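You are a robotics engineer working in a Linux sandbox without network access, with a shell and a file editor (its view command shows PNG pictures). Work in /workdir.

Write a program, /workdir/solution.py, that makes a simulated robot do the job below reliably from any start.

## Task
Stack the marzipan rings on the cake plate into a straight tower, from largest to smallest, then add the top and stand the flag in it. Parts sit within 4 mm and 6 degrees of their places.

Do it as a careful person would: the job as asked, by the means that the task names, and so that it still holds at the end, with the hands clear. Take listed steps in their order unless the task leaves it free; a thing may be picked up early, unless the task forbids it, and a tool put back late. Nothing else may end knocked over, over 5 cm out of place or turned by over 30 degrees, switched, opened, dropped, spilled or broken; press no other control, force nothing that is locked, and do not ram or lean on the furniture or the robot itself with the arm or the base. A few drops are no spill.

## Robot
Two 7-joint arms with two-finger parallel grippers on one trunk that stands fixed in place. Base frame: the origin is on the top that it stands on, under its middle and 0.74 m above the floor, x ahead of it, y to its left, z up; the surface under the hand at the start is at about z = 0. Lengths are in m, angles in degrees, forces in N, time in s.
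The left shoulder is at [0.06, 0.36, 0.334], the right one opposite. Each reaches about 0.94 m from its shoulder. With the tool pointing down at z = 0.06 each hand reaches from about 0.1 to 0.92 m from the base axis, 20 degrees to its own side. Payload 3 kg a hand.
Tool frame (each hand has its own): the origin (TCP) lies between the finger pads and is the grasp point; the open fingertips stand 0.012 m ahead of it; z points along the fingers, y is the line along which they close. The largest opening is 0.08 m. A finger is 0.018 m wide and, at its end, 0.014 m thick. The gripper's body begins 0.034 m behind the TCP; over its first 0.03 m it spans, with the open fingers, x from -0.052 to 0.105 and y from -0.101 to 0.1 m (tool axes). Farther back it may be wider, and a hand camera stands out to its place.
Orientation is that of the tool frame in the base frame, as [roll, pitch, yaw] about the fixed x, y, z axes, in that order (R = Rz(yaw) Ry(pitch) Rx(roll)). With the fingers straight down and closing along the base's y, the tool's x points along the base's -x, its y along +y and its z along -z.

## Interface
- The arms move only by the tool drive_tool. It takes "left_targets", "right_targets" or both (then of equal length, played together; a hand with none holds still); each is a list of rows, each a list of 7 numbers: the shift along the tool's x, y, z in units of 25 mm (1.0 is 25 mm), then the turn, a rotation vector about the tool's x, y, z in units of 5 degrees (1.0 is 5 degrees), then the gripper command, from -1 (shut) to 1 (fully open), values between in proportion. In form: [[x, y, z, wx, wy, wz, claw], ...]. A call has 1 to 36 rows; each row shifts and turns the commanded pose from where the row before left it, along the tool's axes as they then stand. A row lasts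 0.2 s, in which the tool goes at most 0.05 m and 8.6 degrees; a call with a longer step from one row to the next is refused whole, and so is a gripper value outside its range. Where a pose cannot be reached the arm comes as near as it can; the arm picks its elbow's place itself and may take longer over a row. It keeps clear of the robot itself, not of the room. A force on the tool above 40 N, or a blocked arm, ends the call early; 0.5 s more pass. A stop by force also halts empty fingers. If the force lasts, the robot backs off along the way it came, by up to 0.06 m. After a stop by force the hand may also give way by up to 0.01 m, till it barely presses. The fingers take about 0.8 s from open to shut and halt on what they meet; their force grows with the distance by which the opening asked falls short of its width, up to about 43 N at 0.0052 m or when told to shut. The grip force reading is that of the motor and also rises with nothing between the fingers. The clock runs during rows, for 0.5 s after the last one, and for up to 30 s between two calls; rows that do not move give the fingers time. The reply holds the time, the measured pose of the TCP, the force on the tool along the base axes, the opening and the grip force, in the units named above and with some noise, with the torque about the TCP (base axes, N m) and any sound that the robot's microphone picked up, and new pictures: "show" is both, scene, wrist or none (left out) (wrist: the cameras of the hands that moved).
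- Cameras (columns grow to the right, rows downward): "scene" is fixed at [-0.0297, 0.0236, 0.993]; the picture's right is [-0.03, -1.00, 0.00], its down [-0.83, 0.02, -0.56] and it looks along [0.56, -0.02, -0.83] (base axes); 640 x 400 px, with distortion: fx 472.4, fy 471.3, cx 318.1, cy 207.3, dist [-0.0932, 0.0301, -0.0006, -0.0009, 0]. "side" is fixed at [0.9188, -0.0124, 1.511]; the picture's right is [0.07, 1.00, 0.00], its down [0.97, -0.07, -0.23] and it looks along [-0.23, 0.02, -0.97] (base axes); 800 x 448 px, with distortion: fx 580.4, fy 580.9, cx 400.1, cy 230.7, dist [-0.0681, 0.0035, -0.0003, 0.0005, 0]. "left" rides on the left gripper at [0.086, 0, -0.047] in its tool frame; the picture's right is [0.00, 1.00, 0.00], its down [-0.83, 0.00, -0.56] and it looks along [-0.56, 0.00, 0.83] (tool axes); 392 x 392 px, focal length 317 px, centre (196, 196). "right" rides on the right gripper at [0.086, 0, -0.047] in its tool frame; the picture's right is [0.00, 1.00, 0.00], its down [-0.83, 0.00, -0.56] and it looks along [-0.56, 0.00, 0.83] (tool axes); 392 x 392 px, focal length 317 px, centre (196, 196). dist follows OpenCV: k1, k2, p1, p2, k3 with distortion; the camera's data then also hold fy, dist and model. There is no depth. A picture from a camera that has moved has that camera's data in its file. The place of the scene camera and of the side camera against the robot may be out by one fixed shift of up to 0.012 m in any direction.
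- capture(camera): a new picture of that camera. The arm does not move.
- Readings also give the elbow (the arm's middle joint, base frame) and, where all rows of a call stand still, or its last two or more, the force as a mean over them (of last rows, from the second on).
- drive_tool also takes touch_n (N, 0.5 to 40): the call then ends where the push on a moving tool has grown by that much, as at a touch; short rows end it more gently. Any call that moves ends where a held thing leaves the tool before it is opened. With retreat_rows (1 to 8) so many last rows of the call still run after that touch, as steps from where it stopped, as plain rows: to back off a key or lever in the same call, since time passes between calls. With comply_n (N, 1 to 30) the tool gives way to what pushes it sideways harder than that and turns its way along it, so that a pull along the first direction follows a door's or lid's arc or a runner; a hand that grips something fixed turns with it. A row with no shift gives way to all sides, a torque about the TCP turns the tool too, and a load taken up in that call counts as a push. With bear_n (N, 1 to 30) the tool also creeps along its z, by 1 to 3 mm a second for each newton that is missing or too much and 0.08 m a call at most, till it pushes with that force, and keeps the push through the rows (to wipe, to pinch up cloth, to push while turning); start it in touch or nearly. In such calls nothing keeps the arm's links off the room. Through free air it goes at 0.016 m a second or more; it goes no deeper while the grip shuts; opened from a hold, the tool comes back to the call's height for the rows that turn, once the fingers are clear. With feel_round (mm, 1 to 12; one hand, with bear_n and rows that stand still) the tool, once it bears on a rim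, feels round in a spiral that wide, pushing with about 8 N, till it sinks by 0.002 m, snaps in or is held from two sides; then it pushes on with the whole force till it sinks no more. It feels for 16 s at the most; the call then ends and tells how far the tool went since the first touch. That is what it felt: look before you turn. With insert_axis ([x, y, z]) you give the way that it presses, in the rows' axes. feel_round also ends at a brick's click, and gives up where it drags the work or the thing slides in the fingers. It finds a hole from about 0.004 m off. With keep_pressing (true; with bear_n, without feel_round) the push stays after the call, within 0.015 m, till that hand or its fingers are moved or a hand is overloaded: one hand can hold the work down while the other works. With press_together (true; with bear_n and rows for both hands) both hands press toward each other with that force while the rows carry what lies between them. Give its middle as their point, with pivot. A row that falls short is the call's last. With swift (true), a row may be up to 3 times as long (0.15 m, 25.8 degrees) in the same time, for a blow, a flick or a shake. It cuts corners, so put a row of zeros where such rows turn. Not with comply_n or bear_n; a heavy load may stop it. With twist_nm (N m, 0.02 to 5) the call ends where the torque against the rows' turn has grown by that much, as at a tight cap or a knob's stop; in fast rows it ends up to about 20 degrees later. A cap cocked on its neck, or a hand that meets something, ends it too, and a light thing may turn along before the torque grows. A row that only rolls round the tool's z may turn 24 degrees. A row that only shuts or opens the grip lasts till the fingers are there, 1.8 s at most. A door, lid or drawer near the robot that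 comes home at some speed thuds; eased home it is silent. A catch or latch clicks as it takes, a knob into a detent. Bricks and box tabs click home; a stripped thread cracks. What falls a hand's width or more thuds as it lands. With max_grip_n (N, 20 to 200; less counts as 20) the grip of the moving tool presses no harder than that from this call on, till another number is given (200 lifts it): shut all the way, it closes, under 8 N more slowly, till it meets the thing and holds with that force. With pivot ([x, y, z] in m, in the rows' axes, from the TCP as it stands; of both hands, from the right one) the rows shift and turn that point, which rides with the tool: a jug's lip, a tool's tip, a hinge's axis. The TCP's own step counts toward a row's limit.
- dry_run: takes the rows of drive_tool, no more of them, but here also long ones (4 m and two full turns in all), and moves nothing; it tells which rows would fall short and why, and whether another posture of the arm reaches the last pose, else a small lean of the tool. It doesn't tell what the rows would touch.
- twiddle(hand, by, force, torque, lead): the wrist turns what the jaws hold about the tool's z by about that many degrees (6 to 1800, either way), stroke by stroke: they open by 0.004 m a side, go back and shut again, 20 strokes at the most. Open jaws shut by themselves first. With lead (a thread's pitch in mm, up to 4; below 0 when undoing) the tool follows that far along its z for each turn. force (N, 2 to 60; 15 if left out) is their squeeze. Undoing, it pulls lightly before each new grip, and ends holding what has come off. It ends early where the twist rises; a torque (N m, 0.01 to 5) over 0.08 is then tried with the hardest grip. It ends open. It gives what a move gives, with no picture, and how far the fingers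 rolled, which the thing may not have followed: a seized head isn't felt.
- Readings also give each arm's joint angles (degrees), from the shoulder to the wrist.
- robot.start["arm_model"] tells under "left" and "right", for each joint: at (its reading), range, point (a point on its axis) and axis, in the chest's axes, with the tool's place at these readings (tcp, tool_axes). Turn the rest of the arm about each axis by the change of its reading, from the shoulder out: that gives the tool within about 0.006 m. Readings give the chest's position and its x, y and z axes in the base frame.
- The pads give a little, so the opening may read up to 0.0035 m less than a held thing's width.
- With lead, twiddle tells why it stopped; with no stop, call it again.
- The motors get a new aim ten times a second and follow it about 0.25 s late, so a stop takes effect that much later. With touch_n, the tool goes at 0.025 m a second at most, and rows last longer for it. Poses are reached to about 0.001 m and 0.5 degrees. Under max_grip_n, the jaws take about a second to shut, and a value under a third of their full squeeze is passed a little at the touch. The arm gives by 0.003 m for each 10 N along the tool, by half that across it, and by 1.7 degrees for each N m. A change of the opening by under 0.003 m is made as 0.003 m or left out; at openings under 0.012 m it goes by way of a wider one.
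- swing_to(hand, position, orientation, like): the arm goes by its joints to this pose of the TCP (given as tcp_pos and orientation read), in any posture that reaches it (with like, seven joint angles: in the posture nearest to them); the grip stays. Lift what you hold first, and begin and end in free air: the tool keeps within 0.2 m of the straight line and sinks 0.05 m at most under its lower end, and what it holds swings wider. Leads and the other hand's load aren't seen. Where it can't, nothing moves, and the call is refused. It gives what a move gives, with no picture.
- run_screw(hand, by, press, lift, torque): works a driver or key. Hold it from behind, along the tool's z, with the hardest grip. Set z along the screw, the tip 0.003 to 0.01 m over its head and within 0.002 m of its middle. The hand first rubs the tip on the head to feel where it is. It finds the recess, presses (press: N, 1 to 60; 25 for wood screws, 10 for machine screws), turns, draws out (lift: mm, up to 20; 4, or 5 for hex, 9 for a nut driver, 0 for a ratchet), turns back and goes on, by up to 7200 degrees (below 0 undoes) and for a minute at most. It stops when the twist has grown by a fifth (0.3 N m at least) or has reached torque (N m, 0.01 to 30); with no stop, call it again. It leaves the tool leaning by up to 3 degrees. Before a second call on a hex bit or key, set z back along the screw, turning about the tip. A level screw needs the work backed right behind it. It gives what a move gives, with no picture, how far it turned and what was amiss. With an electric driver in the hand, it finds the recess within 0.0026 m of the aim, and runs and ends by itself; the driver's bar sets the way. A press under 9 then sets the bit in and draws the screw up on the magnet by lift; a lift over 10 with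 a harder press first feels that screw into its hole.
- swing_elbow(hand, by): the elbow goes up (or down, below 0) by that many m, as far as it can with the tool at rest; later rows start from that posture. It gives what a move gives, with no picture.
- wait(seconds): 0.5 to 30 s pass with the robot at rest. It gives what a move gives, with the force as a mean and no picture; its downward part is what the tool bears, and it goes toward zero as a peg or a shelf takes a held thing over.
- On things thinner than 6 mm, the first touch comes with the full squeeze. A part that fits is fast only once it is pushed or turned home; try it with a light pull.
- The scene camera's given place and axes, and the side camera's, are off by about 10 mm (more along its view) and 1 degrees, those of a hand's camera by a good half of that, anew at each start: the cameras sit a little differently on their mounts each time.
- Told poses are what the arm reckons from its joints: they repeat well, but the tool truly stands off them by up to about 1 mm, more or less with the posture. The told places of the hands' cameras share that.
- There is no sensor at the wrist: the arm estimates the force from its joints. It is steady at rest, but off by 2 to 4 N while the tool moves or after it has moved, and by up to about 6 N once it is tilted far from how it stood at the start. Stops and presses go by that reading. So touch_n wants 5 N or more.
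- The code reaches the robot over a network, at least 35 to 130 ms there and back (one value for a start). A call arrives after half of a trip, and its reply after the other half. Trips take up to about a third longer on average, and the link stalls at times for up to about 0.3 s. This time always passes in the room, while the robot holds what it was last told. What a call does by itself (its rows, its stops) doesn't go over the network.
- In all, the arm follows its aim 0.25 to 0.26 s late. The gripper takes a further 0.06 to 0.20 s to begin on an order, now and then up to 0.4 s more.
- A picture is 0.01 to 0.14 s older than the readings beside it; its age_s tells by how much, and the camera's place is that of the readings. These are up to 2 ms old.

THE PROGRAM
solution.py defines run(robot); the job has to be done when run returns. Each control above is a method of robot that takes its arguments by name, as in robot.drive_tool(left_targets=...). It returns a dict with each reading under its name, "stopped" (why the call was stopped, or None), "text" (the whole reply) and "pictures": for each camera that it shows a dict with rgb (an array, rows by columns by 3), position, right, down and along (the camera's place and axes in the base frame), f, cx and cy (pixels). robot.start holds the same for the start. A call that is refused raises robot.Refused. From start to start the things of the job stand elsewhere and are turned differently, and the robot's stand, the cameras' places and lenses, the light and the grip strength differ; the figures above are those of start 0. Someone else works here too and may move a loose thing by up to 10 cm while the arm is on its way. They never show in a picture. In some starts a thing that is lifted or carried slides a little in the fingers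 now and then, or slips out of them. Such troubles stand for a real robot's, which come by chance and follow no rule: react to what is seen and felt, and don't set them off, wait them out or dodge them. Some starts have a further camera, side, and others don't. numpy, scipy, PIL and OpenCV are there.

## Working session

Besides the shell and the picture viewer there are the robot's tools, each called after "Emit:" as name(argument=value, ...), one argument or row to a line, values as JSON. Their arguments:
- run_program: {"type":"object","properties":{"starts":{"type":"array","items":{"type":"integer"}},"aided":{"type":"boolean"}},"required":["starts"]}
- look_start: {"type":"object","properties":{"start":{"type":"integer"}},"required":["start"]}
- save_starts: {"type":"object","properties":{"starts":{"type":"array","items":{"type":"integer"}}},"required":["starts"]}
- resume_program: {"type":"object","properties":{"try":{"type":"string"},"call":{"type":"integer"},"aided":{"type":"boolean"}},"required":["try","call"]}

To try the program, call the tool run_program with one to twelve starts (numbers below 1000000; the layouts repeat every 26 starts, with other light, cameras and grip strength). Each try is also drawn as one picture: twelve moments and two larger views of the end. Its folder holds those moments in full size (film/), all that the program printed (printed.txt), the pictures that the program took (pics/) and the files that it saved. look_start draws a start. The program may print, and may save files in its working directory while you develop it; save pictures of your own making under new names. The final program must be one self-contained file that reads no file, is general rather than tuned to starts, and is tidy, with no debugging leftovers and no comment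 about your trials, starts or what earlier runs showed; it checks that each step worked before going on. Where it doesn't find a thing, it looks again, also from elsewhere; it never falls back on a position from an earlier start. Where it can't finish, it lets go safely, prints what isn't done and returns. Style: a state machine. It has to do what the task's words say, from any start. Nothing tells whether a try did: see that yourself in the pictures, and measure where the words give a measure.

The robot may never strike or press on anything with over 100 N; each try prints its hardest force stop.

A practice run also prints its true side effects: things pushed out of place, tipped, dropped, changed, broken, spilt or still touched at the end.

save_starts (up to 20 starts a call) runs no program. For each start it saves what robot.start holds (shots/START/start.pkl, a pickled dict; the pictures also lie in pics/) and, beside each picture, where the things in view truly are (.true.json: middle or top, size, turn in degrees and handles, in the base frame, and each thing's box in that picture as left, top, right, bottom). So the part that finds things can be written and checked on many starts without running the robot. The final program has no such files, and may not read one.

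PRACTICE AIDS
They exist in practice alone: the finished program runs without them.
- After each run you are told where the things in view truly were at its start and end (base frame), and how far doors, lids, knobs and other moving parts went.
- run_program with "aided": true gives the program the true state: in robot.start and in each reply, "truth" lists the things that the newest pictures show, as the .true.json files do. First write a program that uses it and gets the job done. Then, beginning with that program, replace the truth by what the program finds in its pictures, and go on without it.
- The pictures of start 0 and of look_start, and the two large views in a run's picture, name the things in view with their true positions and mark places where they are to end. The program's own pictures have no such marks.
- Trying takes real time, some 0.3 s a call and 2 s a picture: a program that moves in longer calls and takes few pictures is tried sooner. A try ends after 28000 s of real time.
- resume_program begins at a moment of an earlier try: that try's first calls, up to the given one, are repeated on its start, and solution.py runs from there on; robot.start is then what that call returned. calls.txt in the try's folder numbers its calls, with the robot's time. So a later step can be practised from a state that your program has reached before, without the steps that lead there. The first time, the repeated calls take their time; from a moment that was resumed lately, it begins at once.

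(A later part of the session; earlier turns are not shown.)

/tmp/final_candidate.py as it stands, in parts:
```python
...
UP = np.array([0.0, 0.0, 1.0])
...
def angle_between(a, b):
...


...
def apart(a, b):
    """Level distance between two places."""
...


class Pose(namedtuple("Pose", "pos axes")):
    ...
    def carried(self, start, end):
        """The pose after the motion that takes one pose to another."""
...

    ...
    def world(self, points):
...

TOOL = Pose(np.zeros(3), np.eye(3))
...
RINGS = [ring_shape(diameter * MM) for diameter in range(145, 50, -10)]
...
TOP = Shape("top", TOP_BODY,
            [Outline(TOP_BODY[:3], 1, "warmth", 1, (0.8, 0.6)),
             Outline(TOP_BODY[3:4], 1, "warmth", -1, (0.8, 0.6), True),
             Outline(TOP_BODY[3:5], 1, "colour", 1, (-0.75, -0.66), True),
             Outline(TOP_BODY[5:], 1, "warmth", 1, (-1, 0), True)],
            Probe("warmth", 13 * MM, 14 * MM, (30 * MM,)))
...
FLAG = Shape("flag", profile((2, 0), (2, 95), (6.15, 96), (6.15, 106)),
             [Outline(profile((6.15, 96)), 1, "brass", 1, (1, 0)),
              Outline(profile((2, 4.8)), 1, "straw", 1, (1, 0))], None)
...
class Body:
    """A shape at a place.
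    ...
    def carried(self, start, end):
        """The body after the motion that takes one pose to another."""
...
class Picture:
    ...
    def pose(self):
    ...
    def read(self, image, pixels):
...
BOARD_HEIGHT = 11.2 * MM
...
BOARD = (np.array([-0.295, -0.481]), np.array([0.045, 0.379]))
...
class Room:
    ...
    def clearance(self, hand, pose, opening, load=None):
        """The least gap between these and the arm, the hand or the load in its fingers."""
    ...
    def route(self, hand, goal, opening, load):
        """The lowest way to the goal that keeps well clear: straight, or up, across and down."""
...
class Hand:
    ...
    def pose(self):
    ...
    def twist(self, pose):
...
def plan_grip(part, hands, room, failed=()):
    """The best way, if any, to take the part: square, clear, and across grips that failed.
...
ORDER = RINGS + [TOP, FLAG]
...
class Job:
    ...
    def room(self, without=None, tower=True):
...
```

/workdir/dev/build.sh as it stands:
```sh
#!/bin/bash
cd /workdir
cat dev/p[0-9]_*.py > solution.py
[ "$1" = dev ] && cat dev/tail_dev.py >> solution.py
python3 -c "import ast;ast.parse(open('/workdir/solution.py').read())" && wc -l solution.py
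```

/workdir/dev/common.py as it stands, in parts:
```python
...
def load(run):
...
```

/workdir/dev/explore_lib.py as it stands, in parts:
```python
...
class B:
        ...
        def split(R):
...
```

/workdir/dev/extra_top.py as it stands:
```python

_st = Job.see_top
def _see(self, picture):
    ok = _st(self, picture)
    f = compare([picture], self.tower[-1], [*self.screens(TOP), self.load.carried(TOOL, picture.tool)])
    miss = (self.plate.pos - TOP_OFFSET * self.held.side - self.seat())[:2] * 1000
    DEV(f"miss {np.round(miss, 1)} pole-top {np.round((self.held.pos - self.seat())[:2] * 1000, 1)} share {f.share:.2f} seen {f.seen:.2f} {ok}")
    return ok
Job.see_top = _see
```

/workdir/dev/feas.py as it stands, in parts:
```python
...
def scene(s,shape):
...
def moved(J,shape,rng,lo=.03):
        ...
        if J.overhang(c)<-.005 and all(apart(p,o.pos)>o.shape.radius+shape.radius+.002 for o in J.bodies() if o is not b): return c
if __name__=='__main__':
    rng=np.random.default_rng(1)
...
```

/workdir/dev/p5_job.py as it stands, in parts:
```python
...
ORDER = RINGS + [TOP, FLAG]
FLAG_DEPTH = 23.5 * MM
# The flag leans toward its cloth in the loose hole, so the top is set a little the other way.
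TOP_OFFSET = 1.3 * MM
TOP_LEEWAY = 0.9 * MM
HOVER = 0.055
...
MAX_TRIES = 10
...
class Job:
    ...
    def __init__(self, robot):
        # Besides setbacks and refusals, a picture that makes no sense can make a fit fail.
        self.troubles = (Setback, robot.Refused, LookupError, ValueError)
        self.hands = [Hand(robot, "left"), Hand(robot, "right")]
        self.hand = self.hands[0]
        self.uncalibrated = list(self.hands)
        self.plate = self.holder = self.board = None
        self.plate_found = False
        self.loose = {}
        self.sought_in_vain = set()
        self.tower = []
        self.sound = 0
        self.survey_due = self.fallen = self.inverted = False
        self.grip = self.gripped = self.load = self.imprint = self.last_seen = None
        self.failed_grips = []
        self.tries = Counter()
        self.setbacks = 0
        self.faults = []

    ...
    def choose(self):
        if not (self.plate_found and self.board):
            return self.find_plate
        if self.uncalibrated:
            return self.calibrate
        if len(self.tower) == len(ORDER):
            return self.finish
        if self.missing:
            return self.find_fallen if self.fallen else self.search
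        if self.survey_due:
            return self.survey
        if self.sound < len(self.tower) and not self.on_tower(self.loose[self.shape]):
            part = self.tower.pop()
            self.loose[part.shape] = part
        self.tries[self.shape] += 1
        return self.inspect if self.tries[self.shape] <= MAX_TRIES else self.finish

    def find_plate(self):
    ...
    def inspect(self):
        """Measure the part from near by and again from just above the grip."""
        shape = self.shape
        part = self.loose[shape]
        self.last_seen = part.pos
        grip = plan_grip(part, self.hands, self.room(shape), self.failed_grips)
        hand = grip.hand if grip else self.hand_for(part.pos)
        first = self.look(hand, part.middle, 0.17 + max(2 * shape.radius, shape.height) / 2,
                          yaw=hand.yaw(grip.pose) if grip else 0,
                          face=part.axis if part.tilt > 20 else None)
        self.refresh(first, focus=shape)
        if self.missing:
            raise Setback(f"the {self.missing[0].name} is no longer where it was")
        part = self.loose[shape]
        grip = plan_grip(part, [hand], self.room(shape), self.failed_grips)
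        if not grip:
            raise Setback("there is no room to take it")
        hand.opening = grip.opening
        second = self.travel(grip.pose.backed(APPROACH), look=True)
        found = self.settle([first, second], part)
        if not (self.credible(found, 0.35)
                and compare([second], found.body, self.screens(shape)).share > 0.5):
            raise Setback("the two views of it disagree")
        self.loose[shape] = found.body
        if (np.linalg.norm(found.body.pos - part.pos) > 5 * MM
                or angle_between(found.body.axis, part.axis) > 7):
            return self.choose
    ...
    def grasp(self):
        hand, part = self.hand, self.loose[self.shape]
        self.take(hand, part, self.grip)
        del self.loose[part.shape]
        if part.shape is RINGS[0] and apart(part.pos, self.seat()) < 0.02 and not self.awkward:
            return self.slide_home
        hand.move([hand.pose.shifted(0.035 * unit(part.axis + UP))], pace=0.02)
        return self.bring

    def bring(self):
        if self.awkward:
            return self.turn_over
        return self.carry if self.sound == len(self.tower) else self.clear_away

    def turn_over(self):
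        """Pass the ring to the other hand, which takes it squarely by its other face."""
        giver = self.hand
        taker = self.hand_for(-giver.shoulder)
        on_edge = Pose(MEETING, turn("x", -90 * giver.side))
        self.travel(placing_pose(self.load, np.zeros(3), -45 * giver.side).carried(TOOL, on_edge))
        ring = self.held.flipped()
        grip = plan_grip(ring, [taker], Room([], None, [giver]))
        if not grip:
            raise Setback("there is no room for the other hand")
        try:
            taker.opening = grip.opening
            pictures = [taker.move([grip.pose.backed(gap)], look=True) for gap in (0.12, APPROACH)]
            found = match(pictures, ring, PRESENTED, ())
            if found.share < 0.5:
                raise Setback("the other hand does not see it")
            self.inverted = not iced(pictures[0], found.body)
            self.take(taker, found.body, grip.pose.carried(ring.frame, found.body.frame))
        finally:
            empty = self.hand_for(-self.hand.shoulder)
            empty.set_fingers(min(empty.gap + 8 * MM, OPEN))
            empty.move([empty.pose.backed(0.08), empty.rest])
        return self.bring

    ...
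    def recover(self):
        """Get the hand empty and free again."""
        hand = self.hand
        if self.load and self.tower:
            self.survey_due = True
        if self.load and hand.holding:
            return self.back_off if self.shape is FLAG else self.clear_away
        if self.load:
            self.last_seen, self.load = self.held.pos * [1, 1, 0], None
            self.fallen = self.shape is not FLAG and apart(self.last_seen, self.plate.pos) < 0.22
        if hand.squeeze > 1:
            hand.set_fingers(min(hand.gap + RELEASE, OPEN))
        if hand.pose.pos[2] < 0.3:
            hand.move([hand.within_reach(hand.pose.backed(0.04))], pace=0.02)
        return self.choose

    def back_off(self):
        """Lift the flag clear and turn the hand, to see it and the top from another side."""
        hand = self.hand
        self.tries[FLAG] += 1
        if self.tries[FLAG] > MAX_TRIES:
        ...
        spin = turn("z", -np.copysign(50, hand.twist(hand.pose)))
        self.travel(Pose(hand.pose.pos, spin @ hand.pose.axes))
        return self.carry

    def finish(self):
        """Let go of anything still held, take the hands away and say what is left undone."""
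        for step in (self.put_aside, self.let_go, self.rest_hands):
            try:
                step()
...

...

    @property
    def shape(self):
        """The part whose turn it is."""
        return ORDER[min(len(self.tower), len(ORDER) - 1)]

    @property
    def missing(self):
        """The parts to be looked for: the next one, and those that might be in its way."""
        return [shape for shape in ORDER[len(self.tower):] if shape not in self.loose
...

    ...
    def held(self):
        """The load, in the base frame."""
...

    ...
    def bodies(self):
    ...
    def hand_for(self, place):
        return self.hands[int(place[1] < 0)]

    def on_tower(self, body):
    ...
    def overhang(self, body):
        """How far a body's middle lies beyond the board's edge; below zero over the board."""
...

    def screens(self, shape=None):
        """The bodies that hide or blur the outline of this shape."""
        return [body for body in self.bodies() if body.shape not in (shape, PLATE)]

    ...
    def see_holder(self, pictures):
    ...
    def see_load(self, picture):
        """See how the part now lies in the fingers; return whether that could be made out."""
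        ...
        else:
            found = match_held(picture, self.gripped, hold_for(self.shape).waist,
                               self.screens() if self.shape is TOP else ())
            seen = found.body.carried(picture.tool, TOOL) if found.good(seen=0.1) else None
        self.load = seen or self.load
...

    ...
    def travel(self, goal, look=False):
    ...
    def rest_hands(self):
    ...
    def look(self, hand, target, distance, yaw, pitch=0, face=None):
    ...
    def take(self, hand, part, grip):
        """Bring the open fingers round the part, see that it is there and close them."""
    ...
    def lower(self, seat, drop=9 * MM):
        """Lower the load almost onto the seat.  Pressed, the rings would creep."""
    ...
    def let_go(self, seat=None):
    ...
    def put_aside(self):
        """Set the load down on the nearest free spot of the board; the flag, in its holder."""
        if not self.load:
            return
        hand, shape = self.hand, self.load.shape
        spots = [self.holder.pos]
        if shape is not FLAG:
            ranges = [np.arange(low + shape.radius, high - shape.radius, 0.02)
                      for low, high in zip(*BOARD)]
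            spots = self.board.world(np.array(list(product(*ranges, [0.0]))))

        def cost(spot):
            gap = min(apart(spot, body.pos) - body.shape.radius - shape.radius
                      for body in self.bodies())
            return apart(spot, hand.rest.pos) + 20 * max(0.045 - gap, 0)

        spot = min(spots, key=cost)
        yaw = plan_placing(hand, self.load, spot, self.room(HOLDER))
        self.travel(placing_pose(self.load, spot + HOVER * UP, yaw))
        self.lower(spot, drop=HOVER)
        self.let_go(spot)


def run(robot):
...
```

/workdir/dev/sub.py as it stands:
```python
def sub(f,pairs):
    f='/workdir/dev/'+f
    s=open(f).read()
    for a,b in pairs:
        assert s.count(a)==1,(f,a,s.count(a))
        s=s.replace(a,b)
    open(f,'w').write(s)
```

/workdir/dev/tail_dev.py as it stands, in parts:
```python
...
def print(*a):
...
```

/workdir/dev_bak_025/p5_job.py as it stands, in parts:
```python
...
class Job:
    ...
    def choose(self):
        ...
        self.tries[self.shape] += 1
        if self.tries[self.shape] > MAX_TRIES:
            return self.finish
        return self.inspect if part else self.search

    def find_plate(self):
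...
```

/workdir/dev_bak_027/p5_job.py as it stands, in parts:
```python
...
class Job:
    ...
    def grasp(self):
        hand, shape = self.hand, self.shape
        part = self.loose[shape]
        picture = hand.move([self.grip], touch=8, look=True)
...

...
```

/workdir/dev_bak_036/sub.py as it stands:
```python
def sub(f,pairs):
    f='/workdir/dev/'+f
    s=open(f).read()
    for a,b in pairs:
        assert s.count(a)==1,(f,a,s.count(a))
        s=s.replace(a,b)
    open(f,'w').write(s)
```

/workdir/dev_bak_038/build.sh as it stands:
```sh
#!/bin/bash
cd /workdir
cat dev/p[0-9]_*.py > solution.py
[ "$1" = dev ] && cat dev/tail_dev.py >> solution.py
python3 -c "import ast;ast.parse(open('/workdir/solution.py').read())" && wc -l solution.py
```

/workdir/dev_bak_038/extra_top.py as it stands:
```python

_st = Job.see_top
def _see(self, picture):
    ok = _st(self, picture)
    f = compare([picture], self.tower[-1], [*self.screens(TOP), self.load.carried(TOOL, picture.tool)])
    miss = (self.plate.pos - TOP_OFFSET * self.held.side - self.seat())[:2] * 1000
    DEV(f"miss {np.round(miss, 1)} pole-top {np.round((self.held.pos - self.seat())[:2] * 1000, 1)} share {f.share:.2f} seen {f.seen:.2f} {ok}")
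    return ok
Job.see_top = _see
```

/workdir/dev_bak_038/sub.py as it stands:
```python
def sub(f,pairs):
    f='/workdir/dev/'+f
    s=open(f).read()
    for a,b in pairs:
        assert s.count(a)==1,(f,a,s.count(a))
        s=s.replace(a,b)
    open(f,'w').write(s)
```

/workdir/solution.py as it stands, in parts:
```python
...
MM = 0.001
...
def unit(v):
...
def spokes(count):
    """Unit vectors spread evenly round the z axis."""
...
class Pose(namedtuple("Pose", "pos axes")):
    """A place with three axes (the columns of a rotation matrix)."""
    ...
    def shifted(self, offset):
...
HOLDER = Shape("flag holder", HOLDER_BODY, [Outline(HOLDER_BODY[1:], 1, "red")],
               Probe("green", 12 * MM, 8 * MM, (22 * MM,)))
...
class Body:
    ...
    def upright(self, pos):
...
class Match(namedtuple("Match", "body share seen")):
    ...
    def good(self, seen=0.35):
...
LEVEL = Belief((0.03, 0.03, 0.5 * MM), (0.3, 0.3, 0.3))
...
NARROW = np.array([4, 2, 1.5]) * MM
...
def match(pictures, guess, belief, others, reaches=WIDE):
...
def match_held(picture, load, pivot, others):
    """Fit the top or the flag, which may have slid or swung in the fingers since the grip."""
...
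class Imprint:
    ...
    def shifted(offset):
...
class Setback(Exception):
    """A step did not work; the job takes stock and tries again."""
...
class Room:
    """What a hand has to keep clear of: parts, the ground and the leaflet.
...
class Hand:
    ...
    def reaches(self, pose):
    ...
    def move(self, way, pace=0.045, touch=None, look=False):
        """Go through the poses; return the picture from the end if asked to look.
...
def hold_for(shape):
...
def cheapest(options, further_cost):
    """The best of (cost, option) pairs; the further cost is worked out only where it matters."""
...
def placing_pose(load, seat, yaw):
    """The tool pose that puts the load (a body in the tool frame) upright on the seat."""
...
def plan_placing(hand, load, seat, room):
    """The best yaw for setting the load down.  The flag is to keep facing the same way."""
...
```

```bash
cd /workdir; cat > dev/feas2.py <<'E'
exec(open('/workdir/dev/feas.py').read().split("if __name__")[0])
rng=np.random.default_rng(1); cases=[]
for shape in [TOP,RINGS[9]]:
    for s in range(26):
        J=scene(s,shape)
        for k in range(8):
            c=moved(J,shape,rng)
            if c and (apart(c.pos,J.plate.pos)<.17 or apart(c.pos,J.holder.pos)<.1) and not plan_grip(c,J.hands,J.room(shape)): cases.append((s,ORDER.index(shape),c.pos))
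cases.append((12,10,np.array([.747,.011,BOARD_HEIGHT])))
pickle.dump(cases,open('/tmp/cases.pkl','wb')); print(len(cases))
E
python3 dev/feas2.py; cat > dev/feas3.py <<'E'
exec(open('/workdir/dev/feas.py').read().split("if __name__")[0])
cases=pickle.load(open('/tmp/cases.pkl','rb'))
P0=PITCHES
for s,k,p in cases:
    shape=ORDER[k]; J=scene(s,shape); c=Body(shape,p); out=''
    PITCHES=P0+(-28,36,-36,44,-44)
    g=plan_grip(c,J.hands,J.room(shape))
    if g: out+=f' steep {angle_between(-g.pose.axes[:,2],UP):.0f} c{J.room(shape).clearance(*g)*1000:.1f}'
    else:
        PITCHES=P0; fl=J.loose.pop(FLAG); g=plan_grip(c,J.hands,J.room(shape)); out+=' noflag '+str(bool(g))
    print(s,shape.name[:3],np.round((p-J.plate.pos)[:2]*1000),'dplate',round(apart(p,J.plate.pos)*1000),'dflag',round(apart(p,J.holder.pos)*1000),'x',round(p[0],2),out)
E
python3 dev/feas3.py
```

```text
53
0 top [151.  12.] dplate 152 dflag 43 x 0.62  noflag True
2 top [137.  85.] dplate 162 dflag 49 x 0.62  noflag True
3 top [133.  39.] dplate 139 dflag 39 x 0.6  noflag True
6 top [131.  70.] dplate 148 dflag 44 x 0.61  noflag True
6 top [114. -16.] dplate 115 dflag 88 x 0.59  steep 44 c5.2
6 top [129.  76.] dplate 150 dflag 47 x 0.61  noflag True
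9 top [119.  -7.] dplate 119 dflag 79 x 0.59  steep 44 c4.6
10 top [168. 104.] dplate 198 dflag 53 x 0.63  noflag True
10 top [179. 118.] dplate 214 dflag 67 x 0.64  steep 44 c2.8
10 top [210.  46.] dplate 215 dflag 40 x 0.67  steep 28 c4.6
10 top [179. 124.] dplate 217 dflag 73 x 0.64  steep 44 c1.8
12 top [114. -38.] dplate 120 dflag 104 x 0.74  noflag True
12 top [114.  17.] dplate 115 dflag 65 x 0.74  noflag True
12 top [146. -21.] dplate 147 dflag 74 x 0.77  noflag False
12 top [181.   1.] dplate 181 dflag 50 x 0.8  noflag False
12 top [158.  12.] dplate 159 dflag 39 x 0.78  noflag False
12 top [144. -17.] dplate 145 dflag 72 x 0.77  noflag False
13 top [124. -13.] dplate 124 dflag 79 x 0.64  steep 44 c1.8
14 top [204.  86.] dplate 221 dflag 46 x 0.73  noflag True
14 top [164. 102.] dplate 193 dflag 46 x 0.69  noflag True
17 top [115.  59.] dplate 129 dflag 58 x 0.63  noflag True
17 top [197.  83.] dplate 214 dflag 45 x 0.72  noflag True
18 top [127.  -1.] dplate 127 dflag 69 x 0.6  steep 44 c1.8
18 top [122.  42.] dplate 129 dflag 48 x 0.6  noflag True
21 top [139.   8.] dplate 139 dflag 52 x 0.62  noflag True
21 top [139.   7.] dplate 139 dflag 52 x 0.62  noflag True
21 top [129.  70.] dplate 147 dflag 47 x 0.61  noflag True
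23 top [209.  55.] dplate 216 dflag 39 x 0.67  steep 28 c1.7
24 top [206.  65.] dplate 216 dflag 39 x 0.68  noflag True
24 top [138.  79.] dplate 159 dflag 43 x 0.61  noflag True
24 top [128.  38.] dplate 133 dflag 44 x 0.6  noflag True
24 top [138.  84.] dplate 162 dflag 47 x 0.61  noflag True
25 top [186. 121.] dplate 222 dflag 69 x 0.65  steep 44 c3.8
25 top [201. 108.] dplate 228 dflag 63 x 0.67  steep 28 c2.9
1 55  [169. 115.] dplate 204 dflag 62 x 0.68  noflag True
2 55  [202.  97.] dplate 224 dflag 56 x 0.68  steep 44 c2.3
4 55  [128.   4.] dplate 128 dflag 64 x 0.65  noflag True
7 55  [137. 108.] dplate 174 dflag 65 x 0.61  noflag True
7 55  [121.  55.] dplate 133 dflag 49 x 0.59  noflag True
7 55  [155.  96.] dplate 182 dflag 46 x 0.63  noflag True
8 55  [198. 134.] dplate 239 dflag 76 x 0.67  steep 28 c3.0
8 55  [200. 118.] dplate 232 dflag 61 x 0.67  steep 44 c1.5
10 55  [137. 106.] dplate 173 dflag 64 x 0.6  steep 44 c1.7
10 55  [116.  59.] dplate 130 dflag 55 x 0.58  noflag True
16 55  [130.  97.] dplate 162 dflag 61 x 0.6  noflag True
16 55  [120.  52.] dplate 130 dflag 50 x 0.59  noflag True
18 55  [141.  98.] dplate 172 dflag 53 x 0.61  noflag True
18 55  [154. 115.] dplate 192 dflag 64 x 0.63  steep 44 c0.7
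22 55  [151.  95.] dplate 179 dflag 54 x 0.63  noflag True
22 55  [108.  80.] dplate 135 dflag 72 x 0.58  steep 44 c3.5
25 55  [197.  93.] dplate 218 dflag 48 x 0.66  noflag True
25 55  [170. 103.] dplate 199 dflag 49 x 0.63  noflag True
12 top [123.  -6.] dplate 123 dflag 73 x 0.75  noflag False
```

```bash
cd /workdir/dev; cat > _e.py <<'E'
from sub import sub
sub('p5_job.py',[
("""FLAG_DEPTH = 23.5 * MM
""","""FLAG_DEPTH = 23.5 * MM
HOOK_DEPTH = 14 * MM
"""),
("""        self.survey_due = self.fallen = self.inverted = False
""","""        self.survey_due = self.fallen = self.inverted = self.hemmed_in = False
"""),
("""        shape = self.shape
        part = self.loose[shape]
        self.last_seen = part.pos
        grip = plan_grip(part, self.hands, self.room(shape), self.failed_grips)
        hand = grip.hand if grip else self.hand_for(part.pos)
        first = self.look(hand, part.middle, 0.17 + max(2 * shape.radius, shape.height) / 2,
                          yaw=hand.yaw(grip.pose) if grip else 0,
""","""        shape = self.wanted
        part = self.loose[shape]
        self.last_seen = part.pos
        plan = plan_grip(part, self.hands, self.room(shape), self.failed_grips)
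        hand = plan.hand if plan else self.hand_for(part.pos)
        first = self.look(hand, part.middle, 0.17 + max(2 * shape.radius, shape.height) / 2,
                          yaw=hand.yaw(plan.pose) if plan else 0,
"""),
("""        if not grip:
            raise Setback("there is no room to take it")
""","""        if not grip:
            self.hemmed_in = not (plan or shape is FLAG or part.tilt > 4 or self.on_tower(part))
            raise Setback("there is no room to take it")
"""),
("""        hand, part = self.hand, self.loose[self.shape]
        self.take(hand, part, self.grip)
""","""        hand, part = self.hand, self.loose[self.wanted]
        self.take(hand, part, self.grip)
"""),
("""            return self.turn_over
        return self.carry if self.sound == len(self.tower) else self.clear_away
""","""            return self.turn_over
        if self.load.shape is not self.shape:
            return self.draw_out
        return self.carry if self.sound == len(self.tower) else self.clear_away

    def draw_out(self):
        \"\"\"Hook the pole into a part that the fingers cannot get at and draw it into the open.\"\"\"
        hand, shape, self.hemmed_in = self.hand, self.shape, False
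        part, rise = self.loose[shape], UP * (shape.height - HOOK_DEPTH)
        yaw = plan_placing(hand, self.load, part.pos + rise, self.room(shape))
        picture = self.travel(placing_pose(self.load, part.pos + rise + HOVER * UP, yaw), look=True)
        found = match([picture], part, LEVEL, [*self.screens(shape), self.held], NARROW)
        if not (self.see_load(picture) and found.good(seen=0.25)):
            raise Setback("it is not seen under the pole")
        part = self.loose[shape] = found.body
        self.lower(part.pos + rise)
        shift = self.way_out(part)
        hand.move([hand.pose.shifted(shift + shape.inner.min() * unit(shift))], touch=8)
        part.pos = part.pos + shift
        hand.move([hand.pose.shifted(0.035 * UP)], pace=0.02)
        return self.clear_away
"""),
("""        if self.load and hand.holding:
            return self.back_off if self.shape is FLAG else self.clear_away
        if self.load:
            self.last_seen, self.load = self.held.pos * [1, 1, 0], None
            self.fallen = self.shape is not FLAG and apart(self.last_seen, self.plate.pos) < 0.22
""","""        if self.load and hand.holding:
            return self.back_off if self.load.shape is FLAG else self.clear_away
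        if self.load:
            lost, self.load = self.held, None
            self.last_seen = lost.pos * [1, 1, 0]
            self.fallen = lost.shape is not FLAG and apart(lost.pos, self.plate.pos) < 0.22
"""),
("""to see it and the top from another side.\"\"\"""","""to see it and the hole from another side.\"\"\""""),
("""        self.travel(Pose(hand.pose.pos, spin @ hand.pose.axes))
        return self.carry
""","""        self.travel(Pose(hand.pose.pos, spin @ hand.pose.axes))
        return self.carry if self.shape is FLAG else self.clear_away
"""),
("""    @property
    def missing(self):
""","""    @property
    def wanted(self):
        \"\"\"The part to be taken next.  If that one is hemmed in, the flag helps to get at it.\"\"\"
        return FLAG if self.hemmed_in and FLAG in self.loose else self.shape

    @property
    def missing(self):
"""),
("""    def screens(self, shape=None):
""","""    def leeway(self, shape, spot):
        \"\"\"The least gap that a part would have from the others at this spot.\"\"\"
        return min(apart(spot, body.pos) - body.shape.radius - shape.radius
                   for body in self.bodies() if body.shape is not shape)

    def way_out(self, part):
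        \"\"\"The best straight slide of a hooked part to a place where it can be taken.\"\"\"
        hand, shape, room = self.hand, part.shape, self.room(part.shape)
        tightest = min(self.leeway(shape, part.pos), 5 * MM) - 0.5 * MM
        with_flag = Room([*self.screens(shape), self.plate, self.flag_at_home], self.board)

        def hindrance(shift):
            end = part.upright(part.pos + shift)
            free = self.overhang(end) < -shape.radius / 2 and all(
                self.leeway(shape, part.pos + step) > tightest
                and hand.reaches(hand.pose.shifted(step))
                and room.clearance(hand, hand.pose.shifted(step), hand.gap) > 3 * MM
                for step in np.linspace(shift / 12, shift, 12))
            return 0 if free and plan_grip(end, self.hands, with_flag) else np.inf

        shift = cheapest([(length + 3 * max(0.05 - self.leeway(shape, part.pos + length * out), 0),
                           length * out)
                          for length, out in product((0.05, 0.09, 0.13, 0.18), spokes(24))],
                         hindrance)
        if shift is None:
            raise Setback("there is no way to draw it out")
        return shift

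    def screens(self, shape=None):
"""),
("""            found = match_held(picture, self.gripped, hold_for(self.shape).waist,
                               self.screens() if self.shape is TOP else ())
""","""            found = match_held(picture, self.gripped, hold_for(self.load.shape).waist,
                               self.screens() if self.load.shape is TOP else ())
"""),
("""
        def cost(spot):
            gap = min(apart(spot, body.pos) - body.shape.radius - shape.radius
                      for body in self.bodies())
            return apart(spot, hand.rest.pos) + 20 * max(0.045 - gap, 0)

        spot = min(spots, key=cost)
        yaw = plan_placing(hand, self.load, spot, self.room(HOLDER))
        self.travel(placing_pose(self.load, spot + HOVER * UP, yaw))
        self.lower(spot, drop=HOVER)
        self.let_go(spot)
""","""        spot = min(spots, key=lambda spot: (apart(spot, hand.rest.pos)
                                            + 20 * max(0.045 - self.leeway(shape, spot), 0)))
        yaw = plan_placing(hand, self.load, spot, self.room(HOLDER))
        picture = self.travel(placing_pose(self.load, spot + HOVER * UP, yaw), look=shape is FLAG)
        if shape is FLAG:
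            self.see_holder([picture])
            spot = self.holder.pos
        self.lower(spot, drop=9 * MM if shape is FLAG else HOVER)
        self.let_go(spot)
"""),
("""        with_flag = Room([*self.screens(shape), self.plate, self.flag_at_home], self.board)
""","""        flag = self.held.upright(self.holder.pos)
        with_flag = Room([*self.screens(shape), self.plate, flag], self.board)
"""),
])
E
python3 _e.py; cd ..; dev/build.sh dev; cat dev/extra_top.py >> solution.py
```

```text
1986 solution.py
```

Emit:
run_program(
  starts=[1000],
  aided=true,
)

```text
start 1000: the program ran to its end; ended at 545 s after 202 calls; force stops 0; side effects: none; picture: runs/040_start1000/film.png
truly, at the start (base frame, m): blue-rimmed cake plate middle [0.624, 0.017, 0.02], turned 89.0 degrees; marzipan ring middle [0.516, -0.342, 0.02], turned -84.0 degrees; marzipan ring middle [0.581, 0.202, 0.02], turned 89.0 degrees; marzipan ring middle [0.757, -0.389, 0.02], turned -99.0 degrees; marzipan ring middle [0.579, 0.409, 0.02], turned 7.0 degrees; marzipan ring middle [0.657, -0.183, 0.02], turned 104.0 degrees; marzipan ring middle [0.832, 0.423, 0.018], turned -83.0 degrees; marzipan ring middle [0.796, -0.216, 0.02], turned 73.0 degrees; marzipan ring middle [0.747, 0.245, 0.02], turned 89.0 degrees; marzipan ring middle [0.793, -0.11, 0.02], turned 89.0 degrees; marzipan ring middle [0.732, 0.462, 0.015], turned -100.0 degrees; marzipan top middle [0.812, -0.032, 0.024], turned 143.0 degrees; cake flag middle [0.795, 0.086, 0.064], turned 89.0 degrees; ring cake leaflet middle [0.333, 0.067, 0.133], turned 79.0 degrees; cake board middle [0.669, 0.016, 0.013], turned 89.0 degrees
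truly, at the end (base frame, m): blue-rimmed cake plate middle [0.624, 0.017, 0.02], turned 89.0 degrees; marzipan ring middle [0.624, 0.016, 0.031], turned -84.0 degrees; marzipan ring middle [0.625, 0.017, 0.048], turned 74.0 degrees; marzipan ring middle [0.624, 0.016, 0.065], turned -98.0 degrees; marzipan ring middle [0.624, 0.017, 0.082], turned 7.0 degrees; marzipan ring middle [0.624, 0.017, 0.099], turned 104.0 degrees; marzipan ring middle [0.624, 0.018, 0.116], turned -83.0 degrees; marzipan ring middle [0.624, 0.018, 0.133], turned 74.0 degrees; marzipan ring middle [0.625, 0.018, 0.15], turned 92.0 degrees; marzipan ring middle [0.625, 0.017, 0.167], turned 94.0 degrees; marzipan ring middle [0.625, 0.018, 0.184], turned -100.0 degrees; marzipan top middle [0.624, 0.016, 0.205], turned 143.0 degrees; cake flag middle [0.624, 0.039, 0.248], turned 90.0 degrees
115 mm ring: the 55 mm ring is no longer where it was
115 mm ring: the two views of it disagree
The tower is complete.
```

```bash
cd /workdir; grep -n "inspect.* top" runs/040_start1000/dev.txt | cut -c1-70; N=$(grep "inspect.* top" runs/040_start1000/dev.txt | head -1 | sed 's/ *\[\([0-9]*\)\].*/\1/'); python3 dev/resume.py 040_start1000 $((N-1)) dev/extra_top.py; echo $N
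```

```text
173:   [171] t=474.2 cpu=0.3 inspect/look/use/travel top l 18 p=[0.659
174:   [172] t=477.7 cpu=0.1 inspect/look/travel top r 14 p=[0.7918, -
175:   [173] t=479.6 cpu=0.3 inspect/travel top r 5 p=[0.802, -0.0483,
verify/look/travel 55 mm ring -> inspect/look/use/travel top
171
```

Emit:
resume_program(
  try="039_start1000",
  call=166,
  aided=true,
)

```text
start 1000: the program ran to its end; ended at 656 s after 91 calls; force stops 0; side effects: rc flag on the floor; picture: runs/041_start1000/film.png
truly, at the start (base frame, m): blue-rimmed cake plate middle [0.624, 0.017, 0.02], turned 89.0 degrees; marzipan ring middle [0.516, -0.342, 0.02], turned -84.0 degrees; marzipan ring middle [0.581, 0.202, 0.02], turned 89.0 degrees; marzipan ring middle [0.757, -0.389, 0.02], turned -99.0 degrees; marzipan ring middle [0.579, 0.409, 0.02], turned 7.0 degrees; marzipan ring middle [0.657, -0.183, 0.02], turned 104.0 degrees; marzipan ring middle [0.832, 0.423, 0.018], turned -83.0 degrees; marzipan ring middle [0.796, -0.216, 0.02], turned 73.0 degrees; marzipan ring middle [0.747, 0.245, 0.02], turned 89.0 degrees; marzipan ring middle [0.793, -0.11, 0.02], turned 89.0 degrees; marzipan ring middle [0.732, 0.462, 0.015], turned -100.0 degrees; marzipan top middle [0.812, -0.032, 0.024], turned 143.0 degrees; cake flag middle [0.795, 0.086, 0.064], turned 89.0 degrees; ring cake leaflet middle [0.333, 0.067, 0.133], turned 79.0 degrees; cake board middle [0.669, 0.016, 0.013], turned 89.0 degrees
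truly, at the end (base frame, m): blue-rimmed cake plate middle [0.624, 0.017, 0.02], turned 89.0 degrees; marzipan ring middle [0.624, 0.017, 0.031], turned -83.0 degrees; marzipan ring middle [0.624, 0.018, 0.048], turned 74.0 degrees; marzipan ring middle [0.624, 0.016, 0.065], turned -98.0 degrees; marzipan ring middle [0.624, 0.016, 0.082], turned 23.0 degrees; marzipan ring middle [0.624, 0.017, 0.099], turned 105.0 degrees; marzipan ring middle [0.624, 0.016, 0.116], turned -84.0 degrees; marzipan ring middle [0.624, 0.016, 0.133], turned 71.0 degrees; marzipan ring middle [0.625, 0.017, 0.15], turned 91.0 degrees; marzipan ring middle [0.625, 0.017, 0.167], turned 89.0 degrees; marzipan ring middle [0.625, 0.018, 0.184], turned -100.0 degrees; marzipan top middle [0.76, -0.035, 0.024], turned 137.0 degrees; cake flag middle [1.033, 0.216, -0.737], turned 9.0 degrees
top: the top is no longer where it was
top: there is no room to take it
top: there is no way to draw it out
top: there is no room to take it
top: it met something on the way down
top: it met something on the way down
top: it met something on the way down
top: it met something on the way down
top: it met something on the way down
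top: it met something on the way down
top: it met something on the way down
top: it met something on the way down
top: it met something on the way down
top: it met something on the way down
Not done: top, flag
it met something on the way down
```

```bash
cd /workdir; grep -v "^miss" runs/041_start1000/dev.txt | sed -n '10,62p' | sed 's/ t=[0-9.]* cpu/ cpu/; s/ q=\[[^]]*\]//; s/ o=\[[^]]*\]//' | cut -c1-250
```

```text
   [178] cpu=0.3 inspect/look/travel top l 7 p=[0.7754, 0.0996, 0.1993] F=[-0.4, -0.6, -2.5] gap=0.0801 0.0 
   [179] cpu=0.3 inspect/travel top l 5 p=[0.7923, 0.074, 0.1582] F=[1.8, 1.6, -1.0] gap=0.0325 0.1 
   [180] cpu=0.1 grasp/take top l 12 p=[0.7935, 0.0677, 0.112] F=[4.2, 0.9, -0.4] gap=0.0325 0.0 
   [181] cpu=0.0 grasp/take top l 3 p=[0.7935, 0.0677, 0.1119] F=[3.3, 1.2, -0.3] gap=0.0125 20.0 
   [182] cpu=0.0 grasp top l 5 p=[0.7935, 0.0677, 0.1471] F=[0.3, 3.1, -2.9] gap=0.0125 19.4  held true [ -4.9 -67.7 126.2] tilt 0 est [ 6.7  0.  49.7] MOVED flag [0.795 0.086 0.064]->[0.795 0.085 0.099] tilt 1
   [183] cpu=0.1 draw_out/travel top l 9 p=[0.7466, 0.0124, 0.182] F=[2.8, -0.3, -0.6] gap=0.0125 20.2  held true [ 21.   -0.4 156.6] tilt 0 est [ 6.7  0.  49.7] MOVED flag [0.795 0.085 0.099]->[0.743 0.031 0.134] tilt 0
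   [184] cpu=0.7 draw_out/lower top l 5 p=[0.7469, 0.0118, 0.1619] F=[1.3, 0.3, -0.2] gap=0.0125 19.9  held true [ 17.4   1.2 136.8] tilt 0 est [ 6.5  0.6 48.9] MOVED flag [0.743 0.031 0.134]->[0.742 0.03  0.114] tilt 1
   [185] cpu=0.1 draw_out/lower/shift_load top l 9 p=[0.7469, 0.012, 0.1268] F=[-0.3, 0.3, -2.0] gap=0.0125 19.6  held true [ 12.6   0.6 102. ] tilt 0 est [ 6.3  0.6 49.2] MOVED flag [0.742 0.03  0.114]->[0.743 0.031 0.079] tilt 1
top: there is no way to draw it out
   [186] cpu=1.0 back_off top l 5 p=[0.747, 0.0121, 0.1567] F=[2.1, 2.7, -2.1] gap=0.0125 19.7  held true [ 16.5   0.8 131.7] tilt 0 est [ 6.3  0.6 49.2] MOVED flag [0.743 0.031 0.079]->[0.742 0.031 0.109] tilt 1
   [187] cpu=0.1 back_off/travel top l 17 p=[0.747, 0.0124, 0.1565] F=[0.9, -1.3, -0.8] gap=0.0125 19.8  held true [ 16.1   1.5 131.5] tilt 0 est [ 6.3  0.6 49.2] MOVED flag [0.742 0.031 0.109]->[0.758 0.028 0.109] tilt 1
   [188] cpu=0.1 clear_away/put_aside/travel top l 6 p=[0.795, 0.0639, 0.1681] F=[0.2, 0.6, -0.8] gap=0.0125 20.1  held true [-24.6 -55.7 148.9] tilt 0 est [ 6.3  0.6 49.2] MOVED flag [0.758 0.028 0.109]->[0.802 0.082 0.12 ] tilt 1
   [189] cpu=0.0 clear_away/put_aside/lower top l 5 p=[0.7948, 0.0652, 0.1483] F=[0.0, 0.6, -1.9] gap=0.0125 19.3  held true [-28.6 -55.7 129.4] tilt 0 est [ 6.3  0.6 49.2] MOVED flag [0.802 0.082 0.12 ]->[0.802 0.083 0.101] tilt 1
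   [190] cpu=0.1 clear_away/put_aside/lower/shift_load top l 9 p=[0.7944, 0.0652, 0.1126] F=[0.5, 0.0, -0.9] gap=0.0125 19.8  held true [-33.3 -55.5  94. ] tilt 0 est [ 6.3  0.5 48.5] MOVED flag [0.802 0.083 0.101]->[0.802 0.083 0.065] tilt 1
   [191] cpu=0.0 clear_away/put_aside/let_go top l 3 p=[0.7944, 0.0652, 0.1126] F=[0.4, 0.0, -0.7] gap=0.0255 0.0 
   [192] cpu=0.0 clear_away/put_aside/let_go top l 5 p=[0.7937, 0.07, 0.1471] F=[-2.5, 0.4, -2.3] gap=0.0255 0.1 
   [193] cpu=0.2 survey/look/travel top l 14 p=[0.5299, 0.1098, 0.2599] F=[1.1, 1.5, -1.9] gap=0.0801 0.0 
   [194] cpu=0.1 survey/look/travel top l 14 p=[0.6586, 0.1459, 0.2593] F=[0.2, 1.0, -1.3] gap=0.0801 0.0 
   [195] cpu=0.1 survey/look/travel top l 7 p=[0.7008, 0.1269, 0.2592] F=[1.7, 0.3, -0.7] gap=0.0801 0.0 
   [196] cpu=2.4 inspect/look/travel top l 17 p=[0.6728, 0.0742, 0.2444] F=[0.2, 0.9, -1.8] gap=0.0801 0.0 
top: there is no room to take it
   [197] cpu=0.7 recover top l 6 p=[0.6724, 0.074, 0.2847] F=[1.1, 0.2, -0.3] gap=0.0801 0.1 
   [198] cpu=0.2 inspect/look/travel top l 9 p=[0.7891, 0.1046, 0.1994] F=[2.3, -1.2, -0.9] gap=0.0801 0.1 
   [199] cpu=0.4 inspect/travel top l 5 p=[0.7951, 0.0737, 0.1579] F=[-0.6, 1.9, -1.8] gap=0.0317 0.2 
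   [200] cpu=0.1 grasp/take top l 12 p=[0.7961, 0.0659, 0.1134] F=[-1.3, 3.1, -0.3] gap=0.0317 0.0 
   [201] cpu=0.0 grasp/take top l 3 p=[0.7961, 0.0662, 0.1133] F=[-1.1, 1.4, 0.8] gap=0.0125 19.3 
   [202] cpu=0.0 grasp top l 5 p=[0.7963, 0.0668, 0.1485] F=[-0.2, 1.8, -3.4] gap=0.0125 19.9  held true [-26.1 -56.6 131. ] tilt 0 est [ 6.7 -0.  49.7] MOVED flag [0.803 0.084 0.063]->[0.803 0.085 0.099] tilt 2
   [203] cpu=0.1 draw_out/travel top l 11 p=[0.7475, 0.0122, 0.1825] F=[2.1, 0.6, -0.9] gap=0.0125 20.0  held true [ 21.7  -0.9 157. ] tilt 0 est [ 6.7 -0.  49.7] MOVED flag [0.803 0.085 0.099]->[0.744 0.032 0.133] tilt 1
   [204] cpu=0.1 draw_out/lower top l 4 p=[0.7458, 0.0123, 0.1622] F=[1.3, 1.0, -1.1] gap=0.0125 20.2  held true [ 17.7   0.3 137.1] tilt 0 est [ 6.9  0.2 51.3] MOVED flag [0.744 0.032 0.133]->[0.743 0.032 0.113] tilt 1
   [205] cpu=0.1 draw_out/lower/shift_load top l 9 p=[0.7472, 0.0127, 0.1291] F=[1.1, 1.8, -1.5] gap=0.0125 19.8  held true [ 14.4  -0.4 104.1] tilt 0 est [ 6.6  0.2 51.4] MOVED flag [0.743 0.032 0.113]->[0.744 0.033 0.08 ] tilt 1
   [206] cpu=1.0 draw_out top l 13 p=[0.76, -0.0344, 0.1295] F=[1.1, -0.3, -1.2] gap=0.0125 19.2  held true [ 14.4  -0.2 104.5] tilt 0 est [ 6.6  0.2 51.4] MOVED flag [0.744 0.033 0.08 ]->[ 0.757 -0.015  0.08 ] tilt 1
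   [207] cpu=0.0 draw_out top l 5 p=[0.7605, -0.0343, 0.1649] F=[0.7, 0.5, -1.9] gap=0.0125 19.7  held true [ 19.6  -0.6 139.5] tilt 0 est [ 6.6  0.2 51.4] MOVED flag [ 0.757 -0.015  0.08 ]->[ 0.757 -0.015  0.115] tilt 1
   [208] cpu=0.1 clear_away/put_aside/travel top l 7 p=[0.7946, 0.0651, 0.1703] F=[0.5, 0.6, -2.1] gap=0.0125 20.3  held true [-34.  -90.5 152.5] tilt 0 est [ 6.6  0.2 51.4] MOVED flag [ 0.757 -0.015  0.115]->[0.791 0.085 0.121] tilt 0
   [209] cpu=0.0 clear_away/put_aside/lower top l 5 p=[0.7941, 0.0654, 0.1498] F=[0.1, -0.4, -1.2] gap=0.0125 20.3  held true [-37.3 -90.4 132.3] tilt 0 est [ 6.6  0.2 51.4] MOVED flag [0.791 0.085 0.121]->[0.791 0.085 0.1  ] tilt 0
   [210] cpu=0.7 clear_away/put_aside/lower/shift_load top l 9 p=[0.7942, 0.0652, 0.1273] F=[1.4, -1.9, -0.6] gap=0.0125 19.7 stopped in row 8 (left hand): the force on the tool changed by as much as was asked; the commanded pose now li held true [-4
top: it met something on the way down
   [211] cpu=0.0 back_off top l 5 p=[0.7942, 0.0652, 0.1574] F=[0.9, 0.6, -1.7] gap=0.0125 19.5  held true [-36.1 -90.3 139.8] tilt 0 est [ 6.4  0.2 51.4] MOVED flag [0.79  0.086 0.078]->[0.79  0.086 0.108] tilt 1
   [212] cpu=0.1 back_off/travel top l 11 p=[0.7938, 0.0661, 0.1577] F=[0.7, 0.2, -2.0] gap=0.0125 19.6  held true [-86.8 -16.6 146.4] tilt 0 est [ 6.4  0.2 51.4] MOVED flag [0.79  0.086 0.108]->[0.807 0.082 0.109] tilt 1
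   [213] cpu=0.1 clear_away/put_aside/travel top l 6 p=[0.7941, 0.0652, 0.1698] F=[0.4, 0.5, -3.1] gap=0.0125 19.8  held true [-76.6 -43.1 157.2] tilt 0 est [ 6.4  0.2 51.4] MOVED flag [0.807 0.082 0.109]->[0.803 0.084 0.121] tilt 1
   [214] cpu=0.0 clear_away/put_aside/lower top l 5 p=[0.7956, 0.0654, 0.15] F=[2.8, 0.6, -1.4] gap=0.0125 20.1  held true [-78.4 -43.7 138.5] tilt 0 est [ 6.4  0.2 51.4] MOVED flag [0.803 0.084 0.121]->[0.804 0.084 0.101] tilt 1
   [215] cpu=0.8 clear_away/put_aside/lower/shift_load top l 9 p=[0.7953, 0.0658, 0.1274] F=[-0.3, 1.7, -1.8] gap=0.0125 19.8 stopped in row 7 (left hand): the force on the tool changed by as much as was asked; the commanded pose now li held true [-8
top: it met something on the way down
   [216] cpu=0.0 back_off top l 5 p=[0.7951, 0.0656, 0.1576] F=[-0.1, 0.5, -2.1] gap=0.0125 20.2  held true [-78.6 -42.6 145.6] tilt 0 est [ 7.  -0.  51.2] MOVED flag [0.803 0.085 0.078]->[0.803 0.085 0.108] tilt 1
   [217] cpu=0.1 back_off/travel top l 11 p=[0.7953, 0.0653, 0.1573] F=[0.4, -0.1, -1.5] gap=0.0125 20.1  held true [ -11.5 -101.1  136.9] tilt 0 est [ 7.  -0.  51.2] MOVED flag [0.803 0.085 0.108]->[0.786 0.084 0.108] tilt 1
   [218] cpu=0.0 clear_away/put_aside/travel top l 4 p=[0.795, 0.0659, 0.1702] F=[-0.8, -0.3, -3.0] gap=0.0125 19.9  held true [  -6.8 -102.3  149.3] tilt 0 est [ 7.  -0.  51.2] MOVED flag [0.786 0.084 0.108]->[0.786 0.084 0.121] tilt 1
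   [219] cpu=0.0 clear_away/put_aside/lower top l 5 p=[0.7945, 0.0653, 0.1495] F=[-0.3, -0.1, -0.5] gap=0.0125 20.5  held true [ -11.1 -101.8  128.5] tilt 0 est [ 7.  -0.  51.2] MOVED flag [0.786 0.084 0.121]->[0.785 0.084 0.1  ] tilt 1
   [220] cpu=0.6 clear_away/put_aside/lower/shift_load top l 9 p=[0.7944, 0.0655, 0.1272] F=[-0.2, 2.0, -1.4] gap=0.0125 20.1 stopped in row 8 (left hand): the force on the tool changed by as much as was asked; the commanded pose now li held true [ -
top: it met something on the way down
   [221] cpu=0.0 back_off top l 5 p=[0.7943, 0.0655, 0.157] F=[0.6, 1.7, -2.1] gap=0.0125 20.0  held true [ -10.3 -101.8  136. ] tilt 0 est [ 7.  -0.  51.2] MOVED flag [0.785 0.084 0.078]->[0.784 0.084 0.108] tilt 1
   [222] cpu=0.1 back_off/travel top l 11 p=[0.7943, 0.0656, 0.1574] F=[-0.8, 2.9, -1.0] gap=0.0125 19.8  held true [-77.8 -43.3 145.5] tilt 0 est [ 7.  -0.  51.2] MOVED flag [0.784 0.084 0.108]->[0.802 0.085 0.108] tilt 1
   [223] cpu=0.0 clear_away/put_aside/travel top l 4 p=[0.7941, 0.065, 0.17] F=[-0.4, 0.9, -1.7] gap=0.0125 20.2  held true [-74.4 -42.6 158.5] tilt 0 est [ 7.  -0.  51.2] MOVED flag [0.802 0.085 0.108]->[0.803 0.084 0.121] tilt 1
   [224] cpu=0.0 clear_away/put_aside/lower top l 5 p=[0.795, 0.0659, 0.1492] F=[0.7, 0.6, -0.1] gap=0.0125 19.6  held true [-78.3 -43.6 138. ] tilt 0 est [ 7.  -0.  51.2] MOVED flag [0.803 0.084 0.121]->[0.803 0.085 0.1  ] tilt 1
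   [225] cpu=0.7 clear_away/put_aside/lower/shift_load top l 9 p=[0.7954, 0.066, 0.127] F=[0.7, 0.3, 0.6] gap=0.0125 20.2 stopped in row 7 (left hand): the force on the tool changed by as much as was asked; the commanded pose now li held true [-81.6 
```

```bash
cd /workdir/dev; cat > _e.py <<'E'
from sub import sub
sub('p5_job.py',[
("""        self.grip = self.gripped = self.load = self.imprint = self.last_seen = None
""","""        self.grip = self.gripped = self.load = self.imprint = self.last_seen = self.waiting = None
"""),
("""        return self.inspect if self.tries[self.shape] <= MAX_TRIES else self.finish
""","""        if self.tries[self.shape] > MAX_TRIES:
            return self.finish
        return self.resume_flag if self.waiting and self.wanted is FLAG else self.inspect
"""),
("""        if self.load.shape is not self.shape:
            return self.draw_out
        return self.carry if self.sound == len(self.tower) else self.clear_away
""","""        if self.load.shape is not self.shape:
            self.hemmed_in = False
            return self.hold_flag if self.within_grasp(self.loose[self.shape]) else self.draw_out
        return self.carry if self.sound == len(self.tower) else self.clear_away

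    def hold_flag(self):
        \"\"\"This hand holds the flag out of the way while the other one goes on.\"\"\"
        hand = self.hand
        self.travel(Pose(hand.rest.pos, hand.pose.axes))
        self.waiting = hand, self.load, self.gripped
        self.loose[FLAG], self.load = self.held, None
        self.hands.remove(hand)
        self.hand = self.hands[0]
        return self.choose

    def resume_flag(self):
        self.rest_hands()
        (self.hand, self.load, self.gripped), self.waiting = self.waiting, None
        self.hands.append(self.hand)
        del self.loose[FLAG]
        return self.bring
"""),
("""        hand, shape, self.hemmed_in = self.hand, self.shape, False
""","""        hand, shape = self.hand, self.shape
"""),
("""        hand.move([hand.pose.shifted(0.035 * UP)], pace=0.02)
        return self.clear_away
""","""        hand.move([hand.pose.shifted(0.035 * UP)], pace=0.02)
        return self.hold_flag
"""),
("""        taker = self.hand_for(-giver.shoulder)
""","""        taker = self.hand_for(-giver.shoulder)
        if taker is giver:
            raise Setback("the other hand is not free to turn it over")
"""),
("""        return self.carry if self.shape is FLAG else self.clear_away
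""","""        return self.bring
"""),
("""        for step in (self.put_aside, self.let_go, self.rest_hands):
""","""        steps = [self.put_aside, self.let_go]
        if self.waiting:
            steps += [self.resume_flag, *steps]
        for step in (*steps, self.rest_hands):
"""),
("""        return self.hands[int(place[1] < 0)]
""","""        return max(self.hands, key=lambda hand: hand.side * place[1])
"""),
("""    def way_out(self, part):
""","""    def within_grasp(self, part):
        \"\"\"Whether the hand that is not at work can take the part.\"\"\"
        free = [hand for hand in self.hands if hand is not self.hand]
        return plan_grip(part, free, self.room(part.shape)) is not None

    def way_out(self, part):
"""),
("""        flag = self.held.upright(self.holder.pos)
        with_flag = Room([*self.screens(shape), self.plate, flag], self.board)
""",""),
("""plan_grip(end, self.hands, with_flag)""","""self.within_grasp(end)"""),
("""        \"\"\"Set the load down on the nearest free spot of the board; the flag, in its holder.\"\"\"
""","""        \"\"\"Set the load down on the nearest free spot of the board.\"\"\"
"""),
("""        spots = [self.holder.pos]
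        if shape is not FLAG:
            ranges = [np.arange(low + shape.radius, high - shape.radius, 0.02)
                      for low, high in zip(*BOARD)]
            spots = self.board.world(np.array(list(product(*ranges, [0.0]))))
""","""        margin = max(shape.radius, 1.4 * shape.height)
        ranges = [np.arange(low + margin, high - margin, 0.02) for low, high in zip(*BOARD)]
        spots = self.board.world(np.array(list(product(*ranges, [0.0]))))
"""),
("""self.room(HOLDER))
        picture = self.travel(placing_pose(self.load, spot + HOVER * UP, yaw), look=shape is FLAG)
        if shape is FLAG:
            self.see_holder([picture])
            spot = self.holder.pos
        self.lower(spot, drop=9 * MM if shape is FLAG else HOVER)
""","""self.room())
        self.travel(placing_pose(self.load, spot + HOVER * UP, yaw))
        self.lower(spot, drop=HOVER)
"""),
])
E
python3 _e.py; cd ..; cat > dev/feas4.py <<'E'
exec(open('/workdir/dev/feas.py').read().split("if __name__")[0])
cases=pickle.load(open('/tmp/cases.pkl','rb'))
Hand.pose=property(lambda s:s._p)
def go(J,h,goal):
    J.room().route(h,goal,h.gap,J.load); h._p=goal
for s,k,p in cases:
    shape=ORDER[k]; J=scene(s,shape); c=J.loose[shape]=Body(shape,p); out=''; t0=time.time()
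    for h in J.hands: h._p=h.rest
    try:
        g=plan_grip(J.loose[FLAG],J.hands,J.room(FLAG)); h=J.hand=g.hand; J.load=J.loose.pop(FLAG).carried(g.pose,TOOL); h._p=g.pose.shifted(.035*UP); h.gap=.0125
        out+=h.name[0]
        if J.within_grasp(c): out+=' free'
        else:
            hook=c.pos+UP*(shape.height-HOOK_DEPTH); yaw=plan_placing(h,J.load,hook,J.room(shape)); go(J,h,placing_pose(J.load,hook+HOVER*UP,yaw)); h._p=placing_pose(J.load,hook,yaw)
            sh=J.way_out(c); out+=f' drag {np.round(sh[:2]*1000)}'; c.pos=c.pos+sh; h._p=h.pose.shifted(sh+.035*UP)
        go(J,h,Pose(h.rest.pos,h.pose.axes)); out+=f' tw{h.twist(h.pose):.0f}'
        if shape is not TOP: out+=' top '+str(J.within_grasp(J.loose[TOP]))
    except Setback as e: out+=' FAIL '+str(e)
    if 'free' not in out or 'FAIL' in out or 'False' in out or abs(h.twist(h.pose))>125: print(s,shape.name[:3],np.round((p-J.plate.pos)[:2]*1000),out,f'{time.time()-t0:.0f}s')
E
python3 dev/feas4.py
```

```text
12 top [114.  17.] l FAIL there is no way to draw it out 3s
12 top [146. -21.] l drag [-25. -43.] tw-24 2s
12 top [181.   1.] l FAIL there is no room to set it down 0s
12 top [158.  12.] l drag [-25. -43.] tw-9 2s
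12 top [144. -17.] l FAIL there is no way to draw it out 2s
12 top [123.  -6.] l FAIL there is no way to draw it out 2s
```

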